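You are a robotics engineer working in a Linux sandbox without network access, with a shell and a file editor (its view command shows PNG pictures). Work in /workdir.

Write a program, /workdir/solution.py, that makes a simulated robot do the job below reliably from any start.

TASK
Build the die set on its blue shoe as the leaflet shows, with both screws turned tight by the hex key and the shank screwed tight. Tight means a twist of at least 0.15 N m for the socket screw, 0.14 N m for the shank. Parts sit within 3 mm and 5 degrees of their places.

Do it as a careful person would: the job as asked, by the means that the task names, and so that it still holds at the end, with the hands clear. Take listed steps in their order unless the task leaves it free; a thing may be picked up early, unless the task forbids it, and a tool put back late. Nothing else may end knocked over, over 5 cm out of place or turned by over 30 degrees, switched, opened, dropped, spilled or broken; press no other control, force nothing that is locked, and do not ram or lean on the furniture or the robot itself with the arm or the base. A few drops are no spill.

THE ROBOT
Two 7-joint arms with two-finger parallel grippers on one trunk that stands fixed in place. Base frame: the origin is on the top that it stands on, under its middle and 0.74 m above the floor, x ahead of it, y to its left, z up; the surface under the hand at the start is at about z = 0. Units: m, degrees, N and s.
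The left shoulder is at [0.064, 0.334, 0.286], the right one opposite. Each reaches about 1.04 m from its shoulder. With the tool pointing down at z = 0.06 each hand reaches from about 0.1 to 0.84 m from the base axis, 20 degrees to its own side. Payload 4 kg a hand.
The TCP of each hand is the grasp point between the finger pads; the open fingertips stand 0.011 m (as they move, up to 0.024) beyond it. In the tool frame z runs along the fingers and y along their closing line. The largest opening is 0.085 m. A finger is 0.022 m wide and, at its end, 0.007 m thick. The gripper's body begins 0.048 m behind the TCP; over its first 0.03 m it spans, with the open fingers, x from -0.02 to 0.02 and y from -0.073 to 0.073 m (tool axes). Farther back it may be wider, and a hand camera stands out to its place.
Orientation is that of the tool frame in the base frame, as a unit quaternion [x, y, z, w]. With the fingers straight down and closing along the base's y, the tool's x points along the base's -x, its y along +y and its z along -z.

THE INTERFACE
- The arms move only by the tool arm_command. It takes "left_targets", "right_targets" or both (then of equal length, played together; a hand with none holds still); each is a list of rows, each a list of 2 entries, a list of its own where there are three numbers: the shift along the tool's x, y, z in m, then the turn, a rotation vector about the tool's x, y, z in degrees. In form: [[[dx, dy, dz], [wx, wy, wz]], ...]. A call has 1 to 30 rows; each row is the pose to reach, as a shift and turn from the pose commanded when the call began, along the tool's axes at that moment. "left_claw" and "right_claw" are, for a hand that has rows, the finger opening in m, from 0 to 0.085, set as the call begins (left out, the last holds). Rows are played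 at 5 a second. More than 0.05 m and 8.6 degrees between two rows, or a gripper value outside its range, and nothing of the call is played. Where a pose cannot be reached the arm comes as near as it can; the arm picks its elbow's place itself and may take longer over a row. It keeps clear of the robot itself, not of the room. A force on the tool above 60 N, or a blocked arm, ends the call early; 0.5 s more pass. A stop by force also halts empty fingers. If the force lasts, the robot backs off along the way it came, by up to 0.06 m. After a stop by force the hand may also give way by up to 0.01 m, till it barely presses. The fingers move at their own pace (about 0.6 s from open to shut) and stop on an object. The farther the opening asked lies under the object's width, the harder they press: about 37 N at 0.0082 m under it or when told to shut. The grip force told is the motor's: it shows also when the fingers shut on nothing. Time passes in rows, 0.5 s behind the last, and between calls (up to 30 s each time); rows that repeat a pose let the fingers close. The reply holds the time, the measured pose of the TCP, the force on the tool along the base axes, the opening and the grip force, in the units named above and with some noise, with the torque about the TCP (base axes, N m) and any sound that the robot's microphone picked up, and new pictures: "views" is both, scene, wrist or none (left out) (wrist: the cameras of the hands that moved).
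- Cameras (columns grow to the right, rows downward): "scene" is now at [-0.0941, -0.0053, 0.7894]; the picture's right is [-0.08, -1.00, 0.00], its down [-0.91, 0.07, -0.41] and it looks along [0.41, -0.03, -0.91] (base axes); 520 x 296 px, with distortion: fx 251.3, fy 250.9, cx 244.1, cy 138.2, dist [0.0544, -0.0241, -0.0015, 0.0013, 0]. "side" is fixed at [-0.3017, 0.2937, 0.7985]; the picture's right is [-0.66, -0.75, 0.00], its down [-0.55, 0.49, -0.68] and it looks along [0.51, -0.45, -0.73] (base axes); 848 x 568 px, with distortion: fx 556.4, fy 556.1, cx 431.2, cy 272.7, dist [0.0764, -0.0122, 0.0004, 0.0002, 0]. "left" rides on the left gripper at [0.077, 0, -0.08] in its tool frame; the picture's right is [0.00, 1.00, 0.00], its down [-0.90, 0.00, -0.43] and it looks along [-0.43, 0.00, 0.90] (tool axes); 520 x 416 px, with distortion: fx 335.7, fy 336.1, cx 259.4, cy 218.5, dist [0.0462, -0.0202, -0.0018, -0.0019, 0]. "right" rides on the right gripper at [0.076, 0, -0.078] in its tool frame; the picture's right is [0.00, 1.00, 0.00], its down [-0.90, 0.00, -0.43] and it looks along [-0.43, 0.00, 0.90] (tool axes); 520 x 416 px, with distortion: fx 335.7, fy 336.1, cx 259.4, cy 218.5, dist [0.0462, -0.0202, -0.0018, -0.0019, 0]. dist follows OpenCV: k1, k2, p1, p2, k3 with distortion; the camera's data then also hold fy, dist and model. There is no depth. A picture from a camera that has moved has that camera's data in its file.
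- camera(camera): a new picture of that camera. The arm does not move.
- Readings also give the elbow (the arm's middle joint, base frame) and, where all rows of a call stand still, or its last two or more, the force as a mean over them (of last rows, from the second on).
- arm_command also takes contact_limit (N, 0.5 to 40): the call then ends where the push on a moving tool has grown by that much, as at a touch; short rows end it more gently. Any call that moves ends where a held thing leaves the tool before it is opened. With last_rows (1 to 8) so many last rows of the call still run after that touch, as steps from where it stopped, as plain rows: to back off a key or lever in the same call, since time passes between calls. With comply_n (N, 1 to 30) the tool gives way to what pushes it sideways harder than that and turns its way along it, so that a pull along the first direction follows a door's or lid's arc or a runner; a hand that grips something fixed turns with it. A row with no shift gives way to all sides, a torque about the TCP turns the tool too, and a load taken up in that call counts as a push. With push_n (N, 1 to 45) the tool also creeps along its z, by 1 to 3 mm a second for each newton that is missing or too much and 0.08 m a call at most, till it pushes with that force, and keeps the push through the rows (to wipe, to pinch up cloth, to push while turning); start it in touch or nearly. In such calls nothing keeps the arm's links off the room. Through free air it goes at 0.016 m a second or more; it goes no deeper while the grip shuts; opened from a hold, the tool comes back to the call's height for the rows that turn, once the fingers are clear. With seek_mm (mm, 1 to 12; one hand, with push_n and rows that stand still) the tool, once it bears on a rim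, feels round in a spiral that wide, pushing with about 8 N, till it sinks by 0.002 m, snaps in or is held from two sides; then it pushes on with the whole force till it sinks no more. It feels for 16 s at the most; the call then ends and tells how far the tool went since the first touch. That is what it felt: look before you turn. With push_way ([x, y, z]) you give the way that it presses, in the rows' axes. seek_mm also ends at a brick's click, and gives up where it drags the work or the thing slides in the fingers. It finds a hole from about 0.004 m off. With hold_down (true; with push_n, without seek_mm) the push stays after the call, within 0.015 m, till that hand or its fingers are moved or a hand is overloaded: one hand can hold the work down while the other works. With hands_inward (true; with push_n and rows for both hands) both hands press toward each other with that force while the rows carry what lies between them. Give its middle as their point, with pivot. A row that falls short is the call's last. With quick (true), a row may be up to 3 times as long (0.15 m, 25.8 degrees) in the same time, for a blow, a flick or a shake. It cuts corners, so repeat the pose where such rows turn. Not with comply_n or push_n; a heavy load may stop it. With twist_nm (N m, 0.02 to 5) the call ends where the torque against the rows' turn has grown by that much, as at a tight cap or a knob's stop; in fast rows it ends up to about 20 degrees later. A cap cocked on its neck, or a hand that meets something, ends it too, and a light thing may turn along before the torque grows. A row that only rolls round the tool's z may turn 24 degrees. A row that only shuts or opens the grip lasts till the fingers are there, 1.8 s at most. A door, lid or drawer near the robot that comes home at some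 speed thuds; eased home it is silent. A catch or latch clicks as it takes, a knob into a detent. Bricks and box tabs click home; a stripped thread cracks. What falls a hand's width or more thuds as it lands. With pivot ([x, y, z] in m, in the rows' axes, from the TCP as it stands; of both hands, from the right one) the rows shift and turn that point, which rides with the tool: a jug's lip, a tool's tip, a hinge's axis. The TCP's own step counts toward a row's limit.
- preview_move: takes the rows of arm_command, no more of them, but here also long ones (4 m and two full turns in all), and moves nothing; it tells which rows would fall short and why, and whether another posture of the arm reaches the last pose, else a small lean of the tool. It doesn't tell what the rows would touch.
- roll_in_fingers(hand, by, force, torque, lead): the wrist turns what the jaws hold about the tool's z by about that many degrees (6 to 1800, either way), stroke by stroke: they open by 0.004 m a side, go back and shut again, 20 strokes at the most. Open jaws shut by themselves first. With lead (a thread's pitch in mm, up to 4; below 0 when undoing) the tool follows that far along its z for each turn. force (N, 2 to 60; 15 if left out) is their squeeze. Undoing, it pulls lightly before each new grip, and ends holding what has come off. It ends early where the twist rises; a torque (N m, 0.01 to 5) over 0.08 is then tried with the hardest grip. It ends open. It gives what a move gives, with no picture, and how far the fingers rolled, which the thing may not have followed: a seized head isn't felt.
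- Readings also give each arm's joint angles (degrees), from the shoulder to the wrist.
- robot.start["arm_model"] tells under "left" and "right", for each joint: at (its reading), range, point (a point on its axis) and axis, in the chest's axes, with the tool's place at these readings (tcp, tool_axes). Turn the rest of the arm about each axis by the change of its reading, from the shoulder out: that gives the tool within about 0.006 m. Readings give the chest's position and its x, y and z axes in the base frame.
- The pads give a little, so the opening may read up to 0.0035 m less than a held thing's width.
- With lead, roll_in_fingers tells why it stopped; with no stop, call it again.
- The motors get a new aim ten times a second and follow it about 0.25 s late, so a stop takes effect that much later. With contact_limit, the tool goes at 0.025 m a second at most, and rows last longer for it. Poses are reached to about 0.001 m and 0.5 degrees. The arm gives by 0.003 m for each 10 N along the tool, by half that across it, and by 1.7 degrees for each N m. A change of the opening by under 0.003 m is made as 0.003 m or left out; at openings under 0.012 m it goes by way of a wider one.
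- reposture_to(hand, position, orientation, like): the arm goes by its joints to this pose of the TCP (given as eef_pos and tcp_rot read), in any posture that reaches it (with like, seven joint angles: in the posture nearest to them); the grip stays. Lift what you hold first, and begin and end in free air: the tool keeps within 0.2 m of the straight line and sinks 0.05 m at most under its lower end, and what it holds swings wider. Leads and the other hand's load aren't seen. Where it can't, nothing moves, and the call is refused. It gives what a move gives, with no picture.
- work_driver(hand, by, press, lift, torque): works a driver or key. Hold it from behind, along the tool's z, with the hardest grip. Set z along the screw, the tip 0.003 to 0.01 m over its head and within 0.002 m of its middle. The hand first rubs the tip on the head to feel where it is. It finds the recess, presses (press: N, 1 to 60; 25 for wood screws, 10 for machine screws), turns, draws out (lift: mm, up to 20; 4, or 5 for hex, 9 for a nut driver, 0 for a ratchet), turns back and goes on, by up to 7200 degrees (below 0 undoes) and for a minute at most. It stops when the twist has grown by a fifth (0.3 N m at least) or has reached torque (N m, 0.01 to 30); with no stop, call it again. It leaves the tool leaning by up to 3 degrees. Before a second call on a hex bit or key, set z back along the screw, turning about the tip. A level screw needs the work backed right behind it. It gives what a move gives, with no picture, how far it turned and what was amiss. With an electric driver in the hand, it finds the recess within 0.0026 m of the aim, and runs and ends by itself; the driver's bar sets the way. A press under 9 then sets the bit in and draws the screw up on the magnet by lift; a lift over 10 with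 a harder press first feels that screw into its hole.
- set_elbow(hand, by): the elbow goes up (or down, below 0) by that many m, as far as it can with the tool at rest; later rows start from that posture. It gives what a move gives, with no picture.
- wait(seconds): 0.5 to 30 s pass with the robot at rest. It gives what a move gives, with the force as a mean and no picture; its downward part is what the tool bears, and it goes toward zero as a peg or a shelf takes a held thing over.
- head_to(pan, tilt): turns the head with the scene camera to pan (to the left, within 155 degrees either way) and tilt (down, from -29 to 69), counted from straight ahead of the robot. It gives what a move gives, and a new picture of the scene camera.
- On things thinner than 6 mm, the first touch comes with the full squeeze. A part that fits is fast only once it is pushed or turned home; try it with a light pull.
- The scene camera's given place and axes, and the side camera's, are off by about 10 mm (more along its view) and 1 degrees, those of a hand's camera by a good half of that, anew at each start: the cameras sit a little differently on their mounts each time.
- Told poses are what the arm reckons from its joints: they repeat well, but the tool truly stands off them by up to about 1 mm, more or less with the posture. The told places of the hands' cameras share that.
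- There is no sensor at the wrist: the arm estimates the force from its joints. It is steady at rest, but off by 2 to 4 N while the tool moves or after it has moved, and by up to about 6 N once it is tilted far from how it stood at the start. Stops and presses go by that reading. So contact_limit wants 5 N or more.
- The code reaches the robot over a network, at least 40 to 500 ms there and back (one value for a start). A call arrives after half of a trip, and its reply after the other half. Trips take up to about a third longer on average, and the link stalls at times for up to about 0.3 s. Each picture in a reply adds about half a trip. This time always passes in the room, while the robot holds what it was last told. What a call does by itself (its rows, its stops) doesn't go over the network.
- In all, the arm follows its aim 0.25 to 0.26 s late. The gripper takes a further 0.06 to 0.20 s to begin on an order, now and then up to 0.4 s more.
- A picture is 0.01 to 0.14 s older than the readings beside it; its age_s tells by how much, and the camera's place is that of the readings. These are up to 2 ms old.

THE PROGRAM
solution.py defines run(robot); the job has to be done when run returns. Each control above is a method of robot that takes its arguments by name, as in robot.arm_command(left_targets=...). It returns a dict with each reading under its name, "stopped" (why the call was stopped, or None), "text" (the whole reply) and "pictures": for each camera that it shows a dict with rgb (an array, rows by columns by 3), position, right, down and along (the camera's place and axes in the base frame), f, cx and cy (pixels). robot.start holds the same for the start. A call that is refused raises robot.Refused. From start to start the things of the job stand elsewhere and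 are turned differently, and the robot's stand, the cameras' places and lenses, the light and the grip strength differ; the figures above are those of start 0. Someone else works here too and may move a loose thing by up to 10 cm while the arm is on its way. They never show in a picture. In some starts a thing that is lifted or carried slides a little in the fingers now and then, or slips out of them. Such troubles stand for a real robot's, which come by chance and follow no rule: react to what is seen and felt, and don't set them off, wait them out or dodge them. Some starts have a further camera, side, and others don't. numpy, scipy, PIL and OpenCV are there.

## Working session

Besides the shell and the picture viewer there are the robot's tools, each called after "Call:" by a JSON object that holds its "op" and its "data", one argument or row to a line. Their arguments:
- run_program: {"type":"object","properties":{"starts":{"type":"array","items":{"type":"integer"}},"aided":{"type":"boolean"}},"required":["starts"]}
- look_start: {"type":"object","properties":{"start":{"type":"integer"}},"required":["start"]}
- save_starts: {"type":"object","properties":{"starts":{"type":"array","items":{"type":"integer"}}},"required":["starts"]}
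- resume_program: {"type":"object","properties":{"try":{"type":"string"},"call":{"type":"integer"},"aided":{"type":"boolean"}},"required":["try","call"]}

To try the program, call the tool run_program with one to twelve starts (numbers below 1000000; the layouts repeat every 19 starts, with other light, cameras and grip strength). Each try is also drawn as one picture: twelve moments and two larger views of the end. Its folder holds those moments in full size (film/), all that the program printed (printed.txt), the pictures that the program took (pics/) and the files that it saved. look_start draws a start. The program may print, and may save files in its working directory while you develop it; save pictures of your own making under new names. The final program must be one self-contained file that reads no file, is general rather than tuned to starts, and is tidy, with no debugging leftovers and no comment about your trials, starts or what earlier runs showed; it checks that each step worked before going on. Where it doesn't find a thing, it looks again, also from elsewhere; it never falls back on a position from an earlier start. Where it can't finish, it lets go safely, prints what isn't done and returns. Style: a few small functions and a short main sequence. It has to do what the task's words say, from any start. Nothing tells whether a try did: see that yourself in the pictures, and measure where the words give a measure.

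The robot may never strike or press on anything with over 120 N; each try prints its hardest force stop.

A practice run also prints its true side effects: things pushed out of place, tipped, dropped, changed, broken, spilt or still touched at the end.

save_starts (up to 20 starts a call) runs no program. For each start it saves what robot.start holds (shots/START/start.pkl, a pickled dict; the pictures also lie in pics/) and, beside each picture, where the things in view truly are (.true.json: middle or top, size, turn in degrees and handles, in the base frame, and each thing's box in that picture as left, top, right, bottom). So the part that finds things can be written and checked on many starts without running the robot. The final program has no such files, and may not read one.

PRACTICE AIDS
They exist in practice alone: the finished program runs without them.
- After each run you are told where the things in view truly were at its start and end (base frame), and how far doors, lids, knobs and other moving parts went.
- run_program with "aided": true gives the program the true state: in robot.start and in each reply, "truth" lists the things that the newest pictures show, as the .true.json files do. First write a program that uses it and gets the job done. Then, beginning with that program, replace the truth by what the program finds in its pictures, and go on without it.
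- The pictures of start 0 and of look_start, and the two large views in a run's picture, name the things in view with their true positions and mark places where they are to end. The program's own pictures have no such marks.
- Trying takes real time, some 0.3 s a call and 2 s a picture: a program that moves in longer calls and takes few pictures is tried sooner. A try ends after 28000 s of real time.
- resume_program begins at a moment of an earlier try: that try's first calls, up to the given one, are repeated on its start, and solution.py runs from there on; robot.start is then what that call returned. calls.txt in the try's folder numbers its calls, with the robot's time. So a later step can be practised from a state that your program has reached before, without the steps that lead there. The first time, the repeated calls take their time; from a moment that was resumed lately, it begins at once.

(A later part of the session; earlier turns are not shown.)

Call:
{"op": "run_program", "data": {
  "starts": [31,34,44,45,46,47,48,49,51,52,58,59],
  "aided": true
}}

```text
start 31: the program ran to its end; ended at 2131 s after 1183 calls; force stops 0; side effects: none; picture: runs/021_start31/film.png
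truly, at the start (base frame, m): thin pillar middle [0.295, -0.259, 0.056], turned -90.0 degrees; thick pillar middle [0.295, -0.299, 0.056], turned -90.0 degrees; die block middle [0.181, -0.082, 0.008], turned -152.0 degrees; die bush middle [0.218, 0.228, 0.008], turned -39.0 degrees; stripper plate middle [0.303, 0.267, 0.006], turned 148.0 degrees; die spring middle [0.396, 0.02, 0.025], turned 12.0 degrees; die spring middle [0.418, -0.071, 0.025], turned -106.0 degrees; top plate middle [0.269, 0.121, 0.01], turned 6.0 degrees; punch middle [0.435, 0.103, 0.028], turned -140.0 degrees; socket screw middle [0.319, -0.204, 0.005], turned -129.0 degrees; socket screw middle [0.233, -0.228, 0.005], turned 97.0 degrees; shank middle [0.437, -0.141, 0.016], turned -48.0 degrees; hex key middle [0.41, -0.371, 0.063], turned -90.0 degrees; leaflet middle [0.654, -0.121, 0.133], turned -92.0 degrees; die shoe middle [0.325, -0.1, 0.021], turned -90.0 degrees; tool oil spray can middle [0.691, 0.348, 0.1], turned -93.0 degrees
truly, at the end (base frame, m): thin pillar middle [0.325, -0.045, 0.053], turned -17.0 degrees; thick pillar middle [0.323, -0.157, 0.053], turned -71.0 degrees; die block middle [0.324, -0.101, 0.028], turned -91.0 degrees; die bush middle [0.325, -0.101, 0.028], turned -80.0 degrees; stripper plate middle [0.324, -0.1, 0.042], turned 89.0 degrees; die spring middle [0.324, -0.045, 0.045], turned -9.0 degrees; die spring middle [0.323, -0.157, 0.045], turned -126.0 degrees; top plate middle [0.324, -0.101, 0.08], turned -91.0 degrees; punch middle [0.324, -0.101, 0.072], turned -158.0 degrees; socket screw middle [0.311, -0.079, 0.033], turned -17.0 degrees; socket screw middle [0.338, -0.122, 0.033], turned 147.0 degrees; shank middle [0.324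, -0.101, 0.109], turned -116.0 degrees; die shoe middle [0.324, -0.101, 0.021], turned -91.0 degrees; hex key middle [0.41, -0.371, 0.063], turned -89.0 degrees; leaflet middle [0.654, -0.121, 0.133], turned -92.0 degrees
The hand could not be withdrawn: the left arm has no clear way.

start 34: the program ran to its end; ended at 2519 s after 1625 calls; force stops 0; side effects: none; picture: runs/021_start34/film.png
truly, at the start (base frame, m): thin pillar middle [0.295, -0.259, 0.056], turned -90.0 degrees; thick pillar middle [0.295, -0.299, 0.056], turned -90.0 degrees; die block middle [0.195, 0.013, 0.008], turned 139.0 degrees; die bush middle [0.278, 0.246, 0.008], turned 167.0 degrees; stripper plate middle [0.122, 0.202, 0.006], turned -106.0 degrees; die spring middle [0.377, 0.019, 0.025], turned 163.0 degrees; die spring middle [0.301, 0.153, 0.025], turned -171.0 degrees; top plate middle [0.406, 0.24, 0.01], turned 95.0 degrees; punch middle [0.406, -0.207, 0.028], turned -58.0 degrees; socket screw middle [0.176, -0.242, 0.005], turned 103.0 degrees; socket screw middle [0.16, -0.324, 0.005], turned -92.0 degrees; shank middle [0.432, -0.102, 0.016], turned -134.0 degrees; hex key middle [0.41, -0.371, 0.063], turned -90.0 degrees; leaflet middle [0.653, -0.02, 0.133], turned -87.0 degrees; die shoe middle [0.325, -0.1, 0.021], turned -90.0 degrees; tool oil spray can middle [0.691, 0.348, 0.1], turned -93.0 degrees
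truly, at the end (base frame, m): thin pillar middle [0.33, -0.041, 0.053], turned -80.0 degrees; thick pillar middle [0.315, -0.152, 0.053], turned -78.0 degrees; die block middle [0.323, -0.096, 0.028], turned 82.0 degrees; die bush middle [0.323, -0.096, 0.028], turned 127.0 degrees; stripper plate middle [0.323, -0.096, 0.042], turned -98.0 degrees; die spring middle [0.315, -0.152, 0.045], turned 173.0 degrees; die spring middle [0.331, -0.04, 0.045], turned 30.0 degrees; top plate middle [0.323, -0.097, 0.08], turned -98.0 degrees; punch middle [0.323, -0.097, 0.072], turned -43.0 degrees; socket screw middle [0.334, -0.119, 0.033], turned -63.0 degrees; socket screw middle [0.312, -0.074, 0.033], turned 86.0 degrees; shank middle [0.323, -0.097, 0.109], turned -123.0 degrees; hex key middle [0.41, -0.371, 0.063], turned -53.0 degrees

start 44: the program ran to its end; ended at 1649 s after 963 calls; force stops 0; side effects: pt key is still touched; picture: runs/021_start44/film.png
truly, at the start (base frame, m): thin pillar middle [0.295, -0.159, 0.056], turned -90.0 degrees; thick pillar middle [0.295, -0.199, 0.056], turned -90.0 degrees; die block middle [0.264, 0.298, 0.008], turned 22.0 degrees; die bush middle [0.206, 0.185, 0.008], turned 5.0 degrees; stripper plate middle [0.349, 0.202, 0.006], turned 39.0 degrees; die spring middle [0.206, 0.115, 0.025], turned -36.0 degrees; die spring middle [0.483, 0.182, 0.025], turned 147.0 degrees; top plate middle [0.438, 0.068, 0.01], turned 98.0 degrees; punch middle [0.329, -0.17, 0.028], turned 141.0 degrees; socket screw middle [0.228, -0.169, 0.005], turned 88.0 degrees; socket screw middle [0.148, -0.262, 0.005], turned 122.0 degrees; shank middle [0.455, -0.176, 0.018], turned 174.0 degrees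; hex key middle [0.41, -0.271, 0.063], turned -90.0 degrees; leaflet middle [0.631, -0.016, 0.133], turned -86.0 degrees; die shoe middle [0.325, 0.0, 0.021], turned -90.0 degrees; carton middle [0.691, -0.365, 0.025], turned -89.0 degrees
truly, at the end (base frame, m): thin pillar middle [0.295, -0.159, 0.056], turned -90.0 degrees; thick pillar middle [0.295, -0.199, 0.056], turned -90.0 degrees; die block middle [0.324, 0.0, 0.028], turned -91.0 degrees; die bush middle [0.325, 0.0, 0.028], turned -17.0 degrees; stripper plate middle [0.324, -0.001, 0.042], turned 89.0 degrees; die spring middle [0.206, 0.115, 0.025], turned -36.0 degrees; die spring middle [0.483, 0.182, 0.025], turned 147.0 degrees; top plate middle [0.438, 0.068, 0.01], turned 98.0 degrees; punch middle [0.329, -0.17, 0.028], turned 141.0 degrees; socket screw middle [0.31, 0.021, 0.035], turned -171.0 degrees; socket screw middle [0.338, -0.022, 0.033], turned 77.0 degrees; shank middle [0.455, -0.176, 0.018], turned 174.0 degrees; hex key middle [0.324, -0.001, 0.135], turned 2.0 degrees; die shoe middle [0.324, 0.0, 0.021], turned -91.0 degrees; leaflet middle [0.631, -0.016, 0.133], turned -86.0 degrees
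Stopped because the left arm has no clear way. Not done: tightening the screws, thin pillar, thick pillar, first spring, second spring, top plate, punch, shank, screwing the shank tight.
The hand could not be withdrawn: the left arm has no clear way.

start 45: the program ran to its end; ended at 1603 s after 770 calls; force stops 0; side effects: none; picture: runs/021_start45/film.png
truly, at the start (base frame, m): thin pillar middle [0.295, -0.259, 0.056], turned -90.0 degrees; thick pillar middle [0.295, -0.299, 0.056], turned -90.0 degrees; die block middle [0.362, 0.285, 0.008], turned 71.0 degrees; die bush middle [0.21, -0.088, 0.008], turned 81.0 degrees; stripper plate middle [0.474, 0.176, 0.006], turned 129.0 degrees; die spring middle [0.5, -0.023, 0.025], turned -76.0 degrees; die spring middle [0.187, 0.162, 0.025], turned -41.0 degrees; top plate middle [0.343, 0.111, 0.01], turned -66.0 degrees; punch middle [0.416, -0.051, 0.028], turned 94.0 degrees; socket screw middle [0.351, -0.394, 0.005], turned -101.0 degrees; socket screw middle [0.182, -0.304, 0.005], turned 83.0 degrees; shank middle [0.426, -0.165, 0.016], turned 134.0 degrees; hex key middle [0.41, -0.371, 0.063], turned -90.0 degrees; leaflet middle [0.645, -0.121, 0.133], turned -93.0 degrees; die shoe middle [0.325, -0.1, 0.021], turned -90.0 degrees; tool oil spray can middle [0.691, 0.348, 0.1], turned -93.0 degrees
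truly, at the end (base frame, m): thin pillar middle [0.325, -0.044, 0.053], turned -91.0 degrees; thick pillar middle [0.325, -0.156, 0.053], turned -51.0 degrees; die block middle [0.325, -0.1, 0.028], turned 89.0 degrees; die bush middle [0.325, -0.1, 0.028], turned 60.0 degrees; stripper plate middle [0.325, -0.1, 0.042], turned 89.0 degrees; die spring middle [0.324, -0.156, 0.045], turned -37.0 degrees; die spring middle [0.326, -0.045, 0.045], turned -62.0 degrees; top plate middle [0.325, -0.1, 0.08], turned -89.0 degrees; punch middle [0.325, -0.1, 0.072], turned 92.0 degrees; socket screw middle [0.311, -0.079, 0.033], turned -12.0 degrees; socket screw middle [0.339, -0.121, 0.033], turned 174.0 degrees; shank middle [0.325, -0.1, 0.109], turned 71.0 degrees; hex key middle [0.41, -0.371, 0.063], turned -90.0 degrees

start 46: the program ran to its end; ended at 771 s after 450 calls; force stops 0; side effects: none; picture: runs/021_start46/film.png
truly, at the start (base frame, m): thin pillar middle [0.295, -0.059, 0.056], turned -90.0 degrees; thick pillar middle [0.295, -0.099, 0.056], turned -90.0 degrees; die block middle [0.243, 0.231, 0.008], turned 74.0 degrees; die bush middle [0.248, 0.363, 0.008], turned -46.0 degrees; stripper plate middle [0.527, 0.308, 0.006], turned 60.0 degrees; die spring middle [0.481, 0.116, 0.025], turned 48.0 degrees; die spring middle [0.187, 0.299, 0.025], turned 5.0 degrees; top plate middle [0.357, 0.306, 0.01], turned 103.0 degrees; punch middle [0.429, 0.033, 0.028], turned 91.0 degrees; socket screw middle [0.202, -0.058, 0.005], turned 155.0 degrees; socket screw middle [0.206, -0.224, 0.005], turned 163.0 degrees; shank middle [0.45, -0.013, 0.016], turned -171.0 degrees; hex key middle [0.41, -0.171, 0.063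], turned -90.0 degrees; tool oil spray can middle [0.691, 0.548, 0.1], turned -93.0 degrees; die shoe middle [0.325, 0.1, 0.021], turned -90.0 degrees; leaflet middle [0.652, 0.028, 0.133], turned -85.0 degrees
truly, at the end (base frame, m): thin pillar middle [0.295, -0.059, 0.056], turned -90.0 degrees; thick pillar middle [0.295, -0.099, 0.056], turned -90.0 degrees; die block middle [0.325, 0.1, 0.028], turned 90.0 degrees; die bush middle [0.325, 0.1, 0.028], turned -66.0 degrees; stripper plate middle [0.527, 0.308, 0.006], turned 60.0 degrees; die spring middle [0.481, 0.116, 0.025], turned 48.0 degrees; die spring middle [0.187, 0.299, 0.025], turned 5.0 degrees; top plate middle [0.357, 0.306, 0.01], turned 103.0 degrees; punch middle [0.429, 0.033, 0.028], turned 91.0 degrees; socket screw middle [0.202, -0.058, 0.005], turned 155.0 degrees; socket screw middle [0.206, -0.224, 0.005], turned 163.0 degrees; shank middle [0.45, -0.013, 0.016], turned -171.0 degrees
Stopped because the stripper plate cannot be reached. Not done: stripper plate, first screw, second screw, tightening the screws, thin pillar, thick pillar, first spring, second spring, top plate, punch, shank, screwing the shank tight.

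start 47: the program ran to its end; ended at 1597 s after 925 calls; force stops 0; side effects: none; picture: runs/021_start47/film.png
truly, at the start (base frame, m): thin pillar middle [0.245, -0.209, 0.056], turned -90.0 degrees; thick pillar middle [0.245, -0.249, 0.056], turned -90.0 degrees; die block middle [0.226, 0.253, 0.008], turned 129.0 degrees; die bush middle [0.306, -0.178, 0.008], turned -106.0 degrees; stripper plate middle [0.399, 0.069, 0.006], turned 10.0 degrees; die spring middle [0.464, -0.194, 0.025], turned 24.0 degrees; die spring middle [0.282, 0.138, 0.025], turned 46.0 degrees; top plate middle [0.407, 0.287, 0.01], turned 54.0 degrees; punch middle [0.4, -0.14, 0.028], turned 35.0 degrees; socket screw middle [0.276, -0.351, 0.005], turned -21.0 degrees; socket screw middle [0.178, -0.181, 0.005], turned -158.0 degrees; shank middle [0.463, -0.059, 0.016], turned 51.0 degrees; leaflet middle [0.609, 0.006, 0.133], turned -91.0 degrees; paste tin middle [0.641, -0.522, 0.023], turned -93.0 degrees; carton middle [0.641, -0.415, 0.025], turned -89.0 degrees; hex key middle [0.36, -0.321, 0.063], turned -90.0 degrees
truly, at the end (base frame, m): thin pillar middle [0.286, 0.002, 0.053], turned -68.0 degrees; thick pillar middle [0.251, -0.104, 0.053], turned -88.0 degrees; die block middle [0.268, -0.052, 0.028], turned 71.0 degrees; die bush middle [0.269, -0.052, 0.028], turned -105.0 degrees; stripper plate middle [0.268, -0.052, 0.042], turned 72.0 degrees; die spring middle [0.25, -0.104, 0.045], turned 65.0 degrees; die spring middle [0.287, 0.001, 0.045], turned 7.0 degrees; top plate middle [0.269, -0.051, 0.08], turned -109.0 degrees; punch middle [0.269, -0.051, 0.072], turned 57.0 degrees; socket screw middle [0.262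, -0.027, 0.033], turned 129.0 degrees; socket screw middle [0.275, -0.076, 0.033], turned 85.0 degrees; shank middle [0.269, -0.051, 0.109], turned 36.0 degrees

start 48: the program ran to its end; ended at 735 s after 509 calls; force stops 1, the hardest at 60 N; side effects: none; picture: runs/021_start48/film.png
truly, at the start (base frame, m): thin pillar middle [0.295, -0.109, 0.056], turned -90.0 degrees; thick pillar middle [0.295, -0.149, 0.056], turned -90.0 degrees; die block middle [0.464, 0.124, 0.008], turned -145.0 degrees; die bush middle [0.393, 0.263, 0.008], turned 157.0 degrees; stripper plate middle [0.316, 0.191, 0.006], turned -176.0 degrees; die spring middle [0.446, 0.219, 0.025], turned 174.0 degrees; die spring middle [0.438, 0.324, 0.025], turned -168.0 degrees; top plate middle [0.382, 0.441, 0.01], turned -105.0 degrees; punch middle [0.163, -0.119, 0.028], turned -120.0 degrees; socket screw middle [0.347, -0.213, 0.005], turned -51.0 degrees; socket screw middle [0.228, -0.177, 0.005], turned 53.0 degrees; shank middle [0.488, -0.125, 0.016], turned -16.0 degrees; hex key middle [0.41, -0.221, 0.063], turned -90.0 degrees; tool oil spray can middle [0.691, 0.498, 0.1], turned -93.0 degrees; leaflet middle [0.636, 0.14, 0.133], turned -92.0 degrees; die shoe middle [0.325, 0.05, 0.021], turned -90.0 degrees
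truly, at the end (base frame, m): thin pillar middle [0.295, -0.109, 0.056], turned -90.0 degrees; thick pillar middle [0.295, -0.149, 0.056], turned -90.0 degrees; die block middle [0.325, 0.05, 0.028], turned -90.0 degrees; die bush middle [0.325, 0.05, 0.028], turned 97.0 degrees; stripper plate middle [0.325, 0.05, 0.042], turned -90.0 degrees; die spring middle [0.446, 0.219, 0.025], turned 174.0 degrees; die spring middle [0.438, 0.324, 0.025], turned -168.0 degrees; top plate middle [0.382, 0.441, 0.01], turned -105.0 degrees; punch middle [0.163, -0.119, 0.028], turned -120.0 degrees; socket screw middle [0.371, -0.236, 0.005], turned -58.0 degrees; socket screw middle [0.339, 0.029, 0.04], turned 77.0 degrees; shank middle [0.488, -0.125, 0.016], turned -16.0 degrees
Stopped because the fingers missed the screw. Not done: second screw, tightening the screws, thin pillar, thick pillar, first spring, second spring, top plate, punch, shank, screwing the shank tight.

start 49: the program ran to its end; ended at 551 s after 449 calls; force stops 0; side effects: none; picture: runs/021_start49/film.png
truly, at the start (base frame, m): thin pillar middle [0.295, -0.059, 0.056], turned -90.0 degrees; thick pillar middle [0.295, -0.099, 0.056], turned -90.0 degrees; die block middle [0.221, 0.124, 0.008], turned 29.0 degrees; die bush middle [0.251, 0.003, 0.008], turned -64.0 degrees; stripper plate middle [0.319, 0.32, 0.006], turned -71.0 degrees; die spring middle [0.136, 0.403, 0.025], turned 127.0 degrees; die spring middle [0.305, 0.234, 0.025], turned -23.0 degrees; top plate middle [0.447, 0.356, 0.01], turned -55.0 degrees; punch middle [0.393, 0.199, 0.028], turned 55.0 degrees; socket screw middle [0.185, -0.218, 0.005], turned -2.0 degrees; socket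 screw middle [0.214, -0.114, 0.005], turned 86.0 degrees; shank middle [0.472, 0.001, 0.016], turned 111.0 degrees; hex key middle [0.41, -0.171, 0.063], turned -90.0 degrees; carton middle [0.691, -0.265, 0.025], turned -89.0 degrees; die shoe middle [0.325, 0.1, 0.021], turned -90.0 degrees; leaflet middle [0.649, 0.027, 0.133], turned -97.0 degrees
truly, at the end (base frame, m): thin pillar middle [0.295, -0.059, 0.056], turned -90.0 degrees; thick pillar middle [0.295, -0.099, 0.056], turned -90.0 degrees; die block middle [0.158, 0.053, 0.008], turned 47.0 degrees; die bush middle [0.157, 0.053, 0.022], turned -67.0 degrees; stripper plate middle [0.319, 0.32, 0.006], turned -71.0 degrees; die spring middle [0.136, 0.403, 0.025], turned 127.0 degrees; die spring middle [0.305, 0.234, 0.025], turned -23.0 degrees; top plate middle [0.447, 0.356, 0.01], turned -55.0 degrees; punch middle [0.393, 0.199, 0.028], turned 55.0 degrees; socket screw middle [0.185, -0.218, 0.005], turned -2.0 degrees; socket screw middle [0.214, -0.114, 0.005], turned 86.0 degrees; shank middle [0.472, 0.001, 0.016], turned 111.0 degrees
Stopped because the fingers met something on their way to the bush. Not done: bush, pressing the bush, stripper plate, first screw, second screw, tightening the screws, thin pillar, thick pillar, first spring, second spring, top plate, punch, shank, screwing the shank tight.

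start 51: the program ran to its end; ended at 712 s after 516 calls; force stops 0; side effects: none; picture: runs/021_start51/film.png
truly, at the start (base frame, m): thin pillar middle [0.295, -0.109, 0.056], turned -90.0 degrees; thick pillar middle [0.295, -0.149, 0.056], turned -90.0 degrees; die block middle [0.287, 0.275, 0.008], turned -70.0 degrees; die bush middle [0.444, 0.094, 0.008], turned -110.0 degrees; stripper plate middle [0.428, 0.172, 0.006], turned -113.0 degrees; die spring middle [0.108, 0.192, 0.025], turned -129.0 degrees; die spring middle [0.438, 0.386, 0.025], turned -80.0 degrees; top plate middle [0.524, 0.401, 0.01], turned -93.0 degrees; punch middle [0.506, -0.081, 0.028], turned -137.0 degrees; socket screw middle [0.354, -0.101, 0.005], turned -37.0 degrees; socket screw middle [0.19, -0.117, 0.005], turned 165.0 degrees; shank middle [0.469, -0.017, 0.016], turned -103.0 degrees; hex key middle [0.41, -0.221, 0.063], turned -90.0 degrees; tool oil spray can middle [0.691, 0.498, 0.1], turned -93.0 degrees; die shoe middle [0.325, 0.05, 0.021], turned -90.0 degrees; leaflet middle [0.646, 0.036, 0.133], turned -91.0 degrees
truly, at the end (base frame, m): thin pillar middle [0.295, -0.109, 0.056], turned -90.0 degrees; thick pillar middle [0.295, -0.149, 0.056], turned -90.0 degrees; die block middle [0.161, 0.056, 0.008], turned -80.0 degrees; die bush middle [0.16, 0.055, 0.019], turned -80.0 degrees; stripper plate middle [0.428, 0.172, 0.006], turned -113.0 degrees; die spring middle [0.108, 0.192, 0.025], turned -129.0 degrees; die spring middle [0.438, 0.386, 0.025], turned -80.0 degrees; top plate middle [0.524, 0.401, 0.01], turned -93.0 degrees; punch middle [0.506, -0.081, 0.028], turned -137.0 degrees; socket screw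 middle [0.354, -0.101, 0.005], turned -37.0 degrees; socket screw middle [0.19, -0.117, 0.005], turned 165.0 degrees; shank middle [0.469, -0.017, 0.016], turned -103.0 degrees
Stopped because the fingers met something on their way to the bush. Not done: bush, pressing the bush, stripper plate, first screw, second screw, tightening the screws, thin pillar, thick pillar, first spring, second spring, top plate, punch, shank, screwing the shank tight.

start 52: the program ran to its end; ended at 629 s after 443 calls; force stops 0; side effects: none; picture: runs/021_start52/film.png
truly, at the start (base frame, m): thin pillar middle [0.245, -0.209, 0.056], turned -90.0 degrees; thick pillar middle [0.245, -0.249, 0.056], turned -90.0 degrees; die block middle [0.143, -0.147, 0.008], turned 53.0 degrees; die bush middle [0.18, -0.079, 0.008], turned -118.0 degrees; stripper plate middle [0.39, 0.22, 0.006], turned -19.0 degrees; die spring middle [0.317, 0.064, 0.025], turned 165.0 degrees; die spring middle [0.387, 0.044, 0.025], turned -42.0 degrees; top plate middle [0.203, 0.094, 0.01], turned 176.0 degrees; punch middle [0.369, -0.052, 0.028], turned -79.0 degrees; socket screw middle [0.167, -0.408, 0.005], turned 172.0 degrees; socket screw middle [0.305, -0.214, 0.005], turned 11.0 degrees; shank middle [0.393, -0.152, 0.016], turned -165.0 degrees; leaflet middle [0.595, -0.063, 0.133], turned -91.0 degrees; hex key middle [0.36, -0.321, 0.063], turned -90.0 degrees; carton middle [0.641, -0.415, 0.025], turned -89.0 degrees; paste tin middle [0.641, -0.522, 0.023], turned -93.0 degrees
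truly, at the end (base frame, m): thin pillar middle [0.245, -0.209, 0.056], turned -90.0 degrees; thick pillar middle [0.245, -0.249, 0.056], turned -90.0 degrees; die block middle [0.139, -0.051, 0.008], turned 90.0 degrees; die bush middle [0.139, -0.05, 0.019], turned -121.0 degrees; stripper plate middle [0.39, 0.22, 0.006], turned -19.0 degrees; die spring middle [0.317, 0.064, 0.025], turned 165.0 degrees; die spring middle [0.387, 0.044, 0.025], turned -42.0 degrees; top plate middle [0.203, 0.094, 0.01], turned 176.0 degrees; punch middle [0.369, -0.052, 0.028], turned -79.0 degrees; socket screw middle [0.167, -0.408, 0.005], turned 172.0 degrees; socket screw middle [0.305, -0.214, 0.005], turned 11.0 degrees; shank middle [0.393, -0.152, 0.016], turned -165.0 degrees
Stopped because the fingers met something on their way to the bush. Not done: bush, pressing the bush, stripper plate, first screw, second screw, tightening the screws, thin pillar, thick pillar, first spring, second spring, top plate, punch, shank, screwing the shank tight.

start 58: the program ran to its end; ended at 483 s after 185 calls; force stops 0; side effects: pt screw0 is still touched; picture: runs/021_start58/film.png
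truly, at the start (base frame, m): thin pillar middle [0.096, -0.038, 0.056], turned -135.0 degrees; thick pillar middle [0.068, -0.066, 0.056], turned -135.0 degrees; die block middle [0.422, 0.13, 0.008], turned 126.0 degrees; die bush middle [0.365, 0.068, 0.008], turned -43.0 degrees; stripper plate middle [0.287, 0.374, 0.006], turned -54.0 degrees; die spring middle [0.485, 0.23, 0.025], turned -168.0 degrees; die spring middle [0.161, 0.257, 0.025], turned 140.0 degrees; top plate middle [0.359, 0.215, 0.01], turned -136.0 degrees; punch middle [0.326, 0.032, 0.028], turned -5.0 degrees; socket screw middle [0.083, -0.118, 0.005], turned 155.0 degrees; socket screw middle [-0.033, -0.125, 0.005], turned 131.0 degrees; shank middle [0.21, -0.169, 0.016], turned -1.0 degrees; leaflet middle [0.411, -0.228, 0.133], turned -139.0 degrees; die shoe middle [0.23, 0.053, 0.021], turned -135.0 degrees; hex key middle [0.098, -0.199, 0.063], turned -135.0 degrees; tool oil spray can middle [0.805, 0.112, 0.1], turned -138.0 degrees
truly, at the end (base frame, m): thin pillar middle [0.096, -0.038, 0.056], turned -135.0 degrees; thick pillar middle [0.068, -0.066, 0.056], turned -135.0 degrees; die block middle [0.23, 0.053, 0.028], turned 45.0 degrees; die bush middle [0.23, 0.053, 0.028], turned -62.0 degrees; stripper plate middle [0.23, 0.053, 0.042], turned 45.0 degrees; die spring middle [0.485, 0.23, 0.025], turned -168.0 degrees; die spring middle [0.161, 0.257, 0.025], turned 140.0 degrees; top plate middle [0.359, 0.215, 0.01], turned -136.0 degrees; punch middle [0.326, 0.032, 0.028], turned -5.0 degrees; socket screw middle [0.432, 0.09, 0.136], turned 159.0 degrees; socket screw middle [-0.033, -0.125, 0.005], turned 131.0 degrees; shank middle [0.21, -0.169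, 0.016], turned -1.0 degrees; leaflet middle [0.411, -0.228, 0.133], turned -139.0 degrees; die shoe middle [0.23, 0.053, 0.021], turned -135.0 degrees; hex key middle [0.098, -0.199, 0.063], turned -135.0 degrees; tool oil spray can middle [0.805, 0.112, 0.1], turned -138.0 degrees
Stopped because there is no place for the screw. Not done: first screw, second screw, tightening the screws, thin pillar, thick pillar, first spring, second spring, top plate, punch, shank, screwing the shank tight.
The hand could not be withdrawn: there is no place for the screw.

start 59: the program ran to its end; ended at 1155 s after 679 calls; force stops 0; side effects: pt key is still touched; picture: runs/021_start59/film.png
truly, at the start (base frame, m): thin pillar middle [0.295, -0.159, 0.056], turned -90.0 degrees; thick pillar middle [0.295, -0.199, 0.056], turned -90.0 degrees; die block middle [0.453, 0.023, 0.008], turned -36.0 degrees; die bush middle [0.2, -0.097, 0.008], turned 77.0 degrees; stripper plate middle [0.121, -0.027, 0.006], turned -52.0 degrees; die spring middle [0.289, 0.14, 0.025], turned -159.0 degrees; die spring middle [0.45, 0.113, 0.025], turned 84.0 degrees; top plate middle [0.24, 0.284, 0.01], turned -83.0 degrees; punch middle [0.212, -0.054, 0.028], turned 124.0 degrees; socket screw middle [0.195, -0.228, 0.005], turned 174.0 degrees; socket screw middle [0.222, -0.174, 0.005], turned -8.0 degrees; shank middle [0.443, -0.092, 0.016], turned -24.0 degrees; hex key middle [0.41, -0.271, 0.063], turned -90.0 degrees; leaflet middle [0.654, -0.024, 0.133], turned -92.0 degrees; die shoe middle [0.325, 0.0, 0.021], turned -90.0 degrees; carton middle [0.691, -0.365, 0.025], turned -89.0 degrees
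truly, at the end (base frame, m): thin pillar middle [0.295, -0.159, 0.056], turned -90.0 degrees; thick pillar middle [0.295, -0.199, 0.056], turned -90.0 degrees; die block middle [0.325, 0.0, 0.028], turned -90.0 degrees; die bush middle [0.325, 0.0, 0.028], turned 77.0 degrees; stripper plate middle [0.325, 0.0, 0.042], turned 90.0 degrees; die spring middle [0.289, 0.14, 0.025], turned -159.0 degrees; die spring middle [0.45, 0.113, 0.025], turned 84.0 degrees; top plate middle [0.24, 0.284, 0.01], turned -83.0 degrees; punch middle [0.212, -0.054, 0.028], turned 124.0 degrees; socket screw middle [0.311, 0.021, 0.039], turned -50.0 degrees; socket screw middle [0.339, -0.021, 0.033], turned 33.0 degrees; shank middle [0.443, -0.092, 0.016], turned -24.0 degrees; hex key middle [0.325, 0.0, 0.135], turned -2.0 degrees; die shoe middle [0.325, 0.0, 0.021], turned -90.0 degrees; leaflet middle [0.654, -0.024, 0.133], turned -92.0 degrees
Stopped because the left arm has no clear way. Not done: tightening the screws, thin pillar, thick pillar, first spring, second spring, top plate, punch, shank, screwing the shank tight.
The hand could not be withdrawn: the left arm has no clear way.
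```

```bash
cd /workdir; for n in 49 51 52; do echo == $n; head -12 runs/021_start$n/log.txt | cut -c1-520; done
```

```text
== 49
[8 19s] spread [array([-43.,  11.,  33.,  94.,  -6.,  78.,   7.]), array([-58.,  10.,  15.,  93.,  -3.,  77.,   3.])]
[90 104s] stock: missing [] 24 views 27s shoe [324.9 100. ]; hex key [ 409.6 -170.6]; spring [304.1 234. ]; spring [136.1 403. ]; stripper plate [319.1 319.8]; top plate [447.1 355. ]; die block [221.  123.7]; thick pillar [294.9 -98.7]; thin pillar [295.1 -59. ]; shank [471.5   1.3] L; screw [ 214.3 -113.6] L; screw [ 184.2 -217.4] L; punch [392.9 198.8]; bush [250.5   3.2]
[90 104s] == die block
[91 104s]  choose die block 0.1s right w 48 bother 0 pitch 0 spin -42 -> pitch -0 spin 32
[96 140s]   shows take die block edge [44.  43.8] moved [0.1 0.2] 0.0 err [ 0.  -0.1  0. ] tilt 0 yaw -0.2
[98 143s]   arm_comm r contact=9 z=22.3 F=[1.  0.1 0. ] w=57.2  
[99 145s]   arm_comm r right_c=0.0 z=22.9 F=[-0.2  0.1  0.4] w=48.1  
[103 150s]   grip err [0.1 0.  0.2] tilt 0 yaw -0.2 fits [44.5 44.5]  
[103 150s]   shows line_up shoe edge [40.3 40. ] moved [-0.2 -0.1] 0.0 err [-0.2  0.2 -0. ] tilt 0 yaw -0.0
[105 154s]   arm_comm r contact=8 z=43.0 F=[-1.8  0.3 -2.6] w=48.1 load [ 0.2  0.1 20.1] tilt 0.1 stopped in row 8 (right hand): the force on the tool changed by as much as was asked; the commanded pose now lies on the row's line, as far along as the tool got
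[110 157s]   shows sits die block edge [44.4 44.4] moved [0.  0.1] 0.1 err [-0.3  0.2  0. ] tilt 0 yaw 0.1
[110 157s] == bush
== 51
[7 19s] spread [array([-49.,  10.,  25.,  94.,  -4.,  77.,   5.]), array([-24.,  14.,  59.,  94., -12.,  78.,  15.])]
[86 112s] stock: missing [] 24 views 35s shoe [325.1  50.6]; hex key [ 410.4 -220. ]; spring [437.9 386.1]; spring [107.6 192.9]; stripper plate [428.  172.8]; top plate [523.8 400.7]; die block [287.1 275.7]; thick pillar [ 295.  -148.4]; thin pillar [ 295.7 -108.2]; shank [469.5 -15.9] L; screw [ 190.5 -116.5] L; screw [ 354.7 -100.5] L; punch [506.2 -80.8]; bush [444.3  94.3]
[86 112s] == die block
[87 112s]  choose die block 0.1s right w 48 bother 0 pitch 0 spin 41 -> pitch 0 spin 35
[91 147s]   NOT SHOWN take die block edge [3.7 4.1] moved [0. 0.] 0.0 err [29.1 73.7  0. ] tilt 0 yaw 1.3
[91 147s] TROUBLE the die block is not where it was
[154 216s] stock: missing [] 18 views 7s shoe [325.4  50.3]; hex key [ 410.4 -220.3]; spring [437.9 385.9]; spring [107.6 193.1]; stripper plate [428.7 172.1]; top plate [523.8 400.7]; thick pillar [ 295.2 -148.4]; thin pillar [ 295.3 -108.5]; shank [469.5 -16.1] L; screw [ 190.2 -116.2] L; screw [ 354.7 -100.5] L; punch [506.  -80.7]; bush [444.1  94.1]; die block [258.3 202.7]
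[158 231s]  choose die block 0.1s right w 48 bother 0 pitch 0 spin 39 -> pitch -0 spin 35
[164 242s]   shows take die block edge [49.7 49.2] moved [-0.4 -0.5] -0.2 err [-0.4  0.9  0. ] tilt 0 yaw -0.4
[166 246s]   arm_comm r contact=9 z=23.0 F=[-0.6 -0.5 -0.1] w=57.2  
[167 247s]   arm_comm r right_c=0.0 z=23.3 F=[-0.6 -1.9  1.4] w=48.0  
[171 252s]   grip err [ 0.4  1.5 -0.1] tilt 0 yaw 0.2 fits [44.9 45.4]  
== 52
[6 15s] spread [array([-22.,  14.,  61.,  94., -13.,  79.,  15.]), array([-23.,  14.,  61.,  94., -13.,  79.,  16.])]
[87 113s] stock: missing [] 24 views 33s shoe [275.  -50.2]; hex key [ 359.4 -320.2]; spring [386.5  44.6]; spring [317.1  64.5]; stripper plate [390.  220.2]; top plate [202.6  93.6]; die block [ 143.1 -146.9]; thick pillar [ 245.  -248.9]; thin pillar [ 245.  -209.2]; shank [ 392.4 -151.7] L; screw [ 305.8 -214.2] L; screw [ 166.8 -406.6] L; punch [369.3 -52.3]; bush [180.2 -78.8]
[87 113s] == die block
[92 152s]  choose die block 0.2s left w 48 bother 0 pitch 0 spin -47 -> pitch -0 spin -29
[97 162s]   shows take die block edge [41.9 41.9] moved [ 0.1 -0. ] -0.0 err [0.1 0.2 0. ] tilt 0 yaw -0.6
[99 166s]   arm_comm l contact=9 z=23.0 F=[0.2 0.6 2.2] w=57.3  
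[100 168s]   arm_comm l left_cl=0.0 z=23.4 F=[ 0.5 -0.5  1.4] w=48.1  
[104 172s]   grip err [-0.1 -0.3 -0.6] tilt 1 yaw 0.2 fits [32.8 33.9]  
[104 172s]   shows line_up shoe edge [35.8 35. ] moved [0.1 0.2] 0.0 err [ 0.1 -0.3 -0. ] tilt 0 yaw -0.0
[106 176s]   arm_comm l contact=8 z=43.3 F=[-1.4  1.7  8.2] w=48.1 load [ 0.2 -0.  19.9] tilt 0.3 
[112 182s]   shows sits die block edge [37.9 36.7] moved [-0.  -0.3] 0.2 err [ 0.4 -0.3  0. ] tilt 0 yaw 0.2
[112 182s] == bush
```

```bash
cd /workdir; for n in 31 34 44 45 46 47 48 58 59; do echo == $n; grep -n "TROUBLE\|REFUSED\|stock: missing \['" runs/021_start$n/log.txt | cut -c1-200; done
```

```text
== 31
59:[216 377s] TROUBLE the fingers missed the screw
211:[732 1375s] TROUBLE the thin pillar slipped out of the fingers
280:[949 1704s] TROUBLE the shank slipped out of the fingers
295:[1044 1846s] TROUBLE the right arm has no clear way
297:[1047 1850s] TROUBLE the right arm did not get there
328:[1183 2130s] TROUBLE the left arm has no clear way
== 34
10:[102 155s] TROUBLE the die block slipped out of the fingers
251:[876 1442s] TROUBLE the right arm did not get there
280:[969 1605s] TROUBLE the hex key slipped out of the fingers
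322:[1132 1825s] TROUBLE the thick pillar slipped out of the fingers
339:[1229 1926s] TROUBLE the spring slipped out of the fingers
371:[1360 2086s] TROUBLE the top plate slipped out of the fingers
404:[1491 2256s] TROUBLE the shank slipped out of the fingers
== 44
6:[92 150s] TROUBLE the die block is not where it was
46:[240 357s] TROUBLE the fingers missed the screw
236:[878 1488s] TROUBLE the left arm has no clear way
246:[907 1538s] TROUBLE the left arm has no clear way
252:[920 1564s] TROUBLE the left arm has no clear way
258:[934 1592s] TROUBLE the left arm has no clear way
264:[948 1620s] TROUBLE the left arm has no clear way
265:[948 1620s] TROUBLE the left arm has no clear way
271:[963 1649s] TROUBLE the left arm has no clear way
== 45
225:[650 1317s] TROUBLE the shank is not where it was
== 46
2:[91 133s] stock: missing ['stripper plate'] 24 views 31s shoe [325.2 100. ]; hex key [ 409.4 -170.6]; spring [186.4 299.2]; spring [480.4 116.6]; top plate [357.4 306.2]; die block [242.4 230.6]; th
36:[195 325s] TROUBLE the stripper plate cannot be reached
45:[256 430s] TROUBLE the stripper plate cannot be reached
54:[320 534s] TROUBLE the stripper plate cannot be reached
63:[382 639s] TROUBLE the stripper plate cannot be reached
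72:[445 738s] TROUBLE the stripper plate cannot be reached
73:[445 738s] TROUBLE the stripper plate cannot be reached
== 47
== 48
51:[194 299s] TROUBLE the fingers missed the screw
58:[272 405s] TROUBLE the fingers missed the screw
65:[351 511s] TROUBLE the fingers missed the screw
72:[426 616s] TROUBLE the fingers missed the screw
79:[503 722s] TROUBLE the fingers missed the screw
80:[503 722s] TROUBLE the fingers missed the screw
== 58
48:[175 364s] TROUBLE the left arm has no clear way
50:[177 369s] TROUBLE there is no place for the screw
52:[179 402s] TROUBLE there is no place for the screw
54:[181 430s] TROUBLE there is no place for the screw
56:[183 455s] TROUBLE there is no place for the screw
57:[183 455s] TROUBLE there is no place for the screw
59:[185 483s] TROUBLE there is no place for the screw
== 59
6:[91 145s] TROUBLE the die block is not where it was
175:[601 1005s] TROUBLE the left arm has no clear way
181:[615 1032s] TROUBLE the left arm has no clear way
187:[628 1059s] TROUBLE the left arm has no clear way
193:[643 1087s] TROUBLE the left arm has no clear way
199:[658 1116s] TROUBLE the left arm has no clear way
200:[658 1116s] TROUBLE the left arm has no clear way
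208:[679 1154s] TROUBLE the left arm has no clear way
```

```bash
cd /workdir; sed -n 12,50p runs/021_start49/log.txt | cut -c1-330; echo; sed -n 12,32p runs/021_start52/log.txt | cut -c1-330
```

```text
[110 157s] == bush
[111 157s]  choose bush 0.1s right w 20 bother 0 pitch 0 spin -0 -> pitch -0 spin 2
[115 161s]   shows take bush edge [34.3 33.7] moved [-0.6  0.6] 0.0 err [0.  0.8 0. ] tilt 0
[117 164s]   arm_comm r contact=9 z=31.6 F=[-0.9 -0.3  0.3] w=28.9  
[118 165s]   arm_comm r right_c=0.0 z=31.6 F=[-1.  -0.2  0.6] w=0.0  
[118 165s] TROUBLE the fingers missed the bush
[181 223s] stock: missing [] 18 views 8s shoe [324.6 100.2]; hex key [ 409.6 -170.6]; spring [304.3 234. ]; spring [136.3 403.5]; stripper plate [319.1 320.4]; top plate [446.9 355.3]; thick pillar [294.9 -98.9]; thin pillar [294.9 -58.8]; shank [471.7   1.3] L; screw [ 214.3 -113. ] L; screw [ 184.2 -217.2] L; punch [393. 199.]
[182 223s]  choose bush 0.1s left w 20 bother 0 pitch 0 spin -4 -> pitch -0 spin 21
[186 235s]   shows take bush edge [36.  35.9] moved [0.8 0.1] 0.0 err [ 0.2 -0.8  0. ] tilt 0
[188 239s]   arm_comm l contact=9 z=31.8 F=[-0.6  2.6  2. ] w=28.9  
[189 240s]   arm_comm l left_cl=0.0 z=31.7 F=[-0.4  2.   2.1] w=20.0  
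[193 244s]   grip err [-0.  -0.2  0.2] tilt 0 fits [33.1 33.9]  
[193 244s]   shows line_up shoe edge [36.1 35.6] moved [0.6 0.2] 0.1 err [-0.2 -0.4 -0. ] tilt 0 yaw 0.1
[195 247s]   arm_comm l contact=8 z=65.8 F=[-1.8  2.9  3.5] w=20.0 load [ 0.6  0.1 34.1] tilt 0.1 stopped in row 3 (left hand): the force on the tool changed by as much as was asked; the commanded pose now lies on the row's line, as far along as the tool got
[196 248s]   arm_comm l contact=30 z=65.8 F=[-4.1  5.  17.8] w=20.0 load [ 0.6  0.1 34.1] tilt 0.1 
[202 252s]   grip err [-0.1 -0.3 -0.1] tilt 1 fits [33. 33.]  
[202 252s]   shows line_up shoe edge [23.9 23.1] moved [ 0.4 -0.1] -0.1 err [-0.3 -0.8 -0. ] tilt 0 yaw -0.0
[204 255s]   arm_comm l contact=8 z=65.7 F=[-0.7  1.6 -0.6] w=20.0 load [-0.2  0.3 34. ] tilt 0.3 stopped in row 3 (left hand): the force on the tool changed by as much as was asked; the commanded pose now lies on the row's line, as far along as the tool got
[205 256s]   arm_comm l contact=30 z=65.7 F=[-3.1  3.8 14.3] w=20.0 load [-0.1  0.4 34. ] tilt 0.3 
[210 260s]   grip err [-0.5  0.2 -0.1] tilt 0 fits [32.5 32.5]  
[210 260s]   shows line_up shoe edge [22.3 22.2] moved [-0.6  0. ] 0.0 err [-0.3 -0.2 -0. ] tilt 0 yaw -0.0
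[212 263s]   arm_comm l contact=8 z=65.8 F=[-0.6  0.7 -0.5] w=20.0 load [ 0.4 -0.2 34.1] tilt 0.2 stopped in row 3 (left hand): the force on the tool changed by as much as was asked; the commanded pose now lies on the row's line, as far along as the tool got
[213 264s]   arm_comm l contact=30 z=65.8 F=[-3.4  3.4 16.7] w=20.0 load [ 0.5  0.1 34.1] tilt 0.2 
[218 267s]   grip err [-0.6 -0.3  0. ] tilt 1 fits [33.6 33.4]  
[218 267s]   shows line_up shoe edge [22.3 22.6] moved [0.3 0.1] 0.0 err [-0.2 -0.5 -0. ] tilt 0 yaw -0.0
[220 271s]   arm_comm l contact=8 z=65.5 F=[-0.9  1.5  0.2] w=20.0 load [ 0.2  0.4 33.8] tilt 0.3 stopped in row 3 (left hand): the force on the tool changed by as much as was asked; the commanded pose now lies on the row's line, as far along as the tool got
[221 272s]   arm_comm l contact=30 z=65.4 F=[-3.3  3.6 14.6] w=20.0 load [ 0.3  0.4 33.7] tilt 0.3 
[223 274s] TROUBLE the bush does not go in
[224 274s]   arm_comm l left_cl=0.0 z=79.4 F=[-0.7  1.5 -4.1] w=20.0 load [ 0.2  0.4 47.7] tilt 0.2 
[230 280s]   grip err [-0.4  0.5  0.2] tilt 0 fits [35.9 36.4]  
[231 284s]   arm_comm l contact=7 z=45.5 F=[0.2 0.9 0. ] w=19.5 load [  46.2 -168.6   13.8] tilt 0.0 stopped in row 13 (left hand): the force on the tool changed by as much as was asked; the commanded pose now lies on the row's line, as far along as the tool got
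[292 340s] stock: missing [] 18 views 9s shoe [324.8 100.1]; hex key [ 409.9 -170.6]; spring [304.3 234. ]; spring [136.3 403.5]; stripper plate [319.1 320.2]; top plate [446.9 355.3]; thick pillar [295.1 -98.9]; thin pillar [295.1 -59. ]; shank [471.7   1.3] L; screw [ 214.5 -113.3] L; screw [ 184.5 -217.8] L; punch [393. 199.]
[293 340s]  choose bush 0.1s right w 20 bother 0 pitch 0 spin -2 -> pitch -0 spin -3
[297 352s]   shows take bush edge [10.6 24.3] moved [8.5 1.6] 0.0 err [ -2.4  -6.2 -14. ] tilt 1
[299 356s]   arm_comm r contact=9 z=39.5 F=[-1.2  0.1  2.6] w=29.1  stopped in row 8 (right hand): the force on the tool changed by as much as was asked; the commanded pose now lies on the row's line, as far along as the tool got
[299 356s] TROUBLE the fingers met something on their way to the bush
[361 413s] stock: missing [] 18 views 13s shoe [324.8 100.1]; hex key [ 409.9 -170.6]; spring [304.6 234.2]; spring [136.3 403.5]; stripper plate [319.3 320.2]; top plate [447.1 355.5]; thick pillar [295.1 -98.9]; thin pillar [294.9 -59. ]; shank [471.5   1.3] L; screw [ 214.5 -113.3] L; screw [ 184.7 -217.4] L; punch [393.2 198
[361 413s]  choose bush 0.2s None
[364 439s]  choose bush 0.4s right w 20 bother 0 pitch 0 spin 62 -> pitch 0 spin -11

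[112 182s] == bush
[113 182s]  choose bush 0.1s left w 20 bother 0 pitch 0 spin -1 -> pitch -0 spin -14
[117 186s]   shows take bush edge [34.5 34.5] moved [0.1 0.1] 0.0 err [0.3 0.1 0. ] tilt 0
[119 190s]   arm_comm l contact=9 z=31.1 F=[0.4 1.1 1.6] w=28.9  
[120 192s]   arm_comm l left_cl=0.0 z=31.4 F=[0.7 1.2 1.9] w=19.2  
[124 196s]   grip err [ 0.  -0.1 -0. ] tilt 0 fits [33.3 33.3]  
[124 196s]   shows line_up shoe edge [35.1 34.9] moved [-0.2  0. ] -0.1 err [ 0.1 -0.  -0. ] tilt 0 yaw -0.1
[126 199s]   arm_comm l contact=8 z=65.1 F=[-0.2  0.1  2.6] w=19.2 load [ 0.5  0.3 33.7] tilt 0.1 stopped in row 3 (left hand): the force on the tool changed by as much as was asked; the commanded pose now lies on the row's line, as far along as the tool got
[127 201s]   arm_comm l contact=30 z=65.1 F=[-2.   3.5 15.2] w=19.2 load [ 0.5  0.2 33.7] tilt 0.1 
[132 205s]   grip err [ 0.2 -0.2 -0.3] tilt 0 fits [33.1 33.1]  
[132 205s]   shows line_up shoe edge [22.4 23. ] moved [-0.2  0.1] -0.0 err [ 0.2  0.1 -0. ] tilt 0 yaw -0.1
[134 208s]   arm_comm l contact=8 z=65.3 F=[ 0.3  1.4 -0.2] w=19.2 load [ 0.2 -0.1 33.9] tilt 0.2 stopped in row 3 (left hand): the force on the tool changed by as much as was asked; the commanded pose now lies on the row's line, as far along as the tool got
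[135 210s]   arm_comm l contact=30 z=65.2 F=[-1.5  4.6 12.7] w=19.2 load [ 0.4 -0.  33.8] tilt 0.2 
[140 214s]   grip err [ 0.3 -0.4  0.3] tilt 0 fits [33.1 32.9]  
[140 214s]   shows line_up shoe edge [24.4 23.1] moved [0.2 0.2] -0.0 err [ 0.4 -0.1 -0. ] tilt 0 yaw -0.1
[142 218s]   arm_comm l contact=8 z=65.4 F=[-0.8 -0.3 -2.3] w=19.2 load [ 0.3  0.2 34. ] tilt 0.3 stopped in row 3 (left hand): the force on the tool changed by as much as was asked; the commanded pose now lies on the row's line, as far along as the tool got
[143 219s]   arm_comm l contact=30 z=65.4 F=[-2.7  3.  10.7] w=19.2 load [ 0.4  0.2 34. ] tilt 0.2 
[148 223s]   grip err [ 0.5  0.3 -0.2] tilt 0 fits [34.6 34.5]  
[148 223s]   shows line_up shoe edge [22.8 22.8] moved [-0.1  0.1] -0.1 err [ 0.5 -0.  -0. ] tilt 0 yaw -0.2
[150 227s]   arm_comm l contact=8 z=65.5 F=[-0.7  0.9 -0.7] w=19.2 load [-0.   0.2 34.1] tilt 0.4 stopped in row 3 (left hand): the force on the tool changed by as much as was asked; the commanded pose now lies on the row's line, as far along as the tool got
[151 228s]   arm_comm l contact=30 z=65.4 F=[-2.6  3.8 11.8] w=19.2 load [ 0.2  0.2 34. ] tilt 0.4 
```

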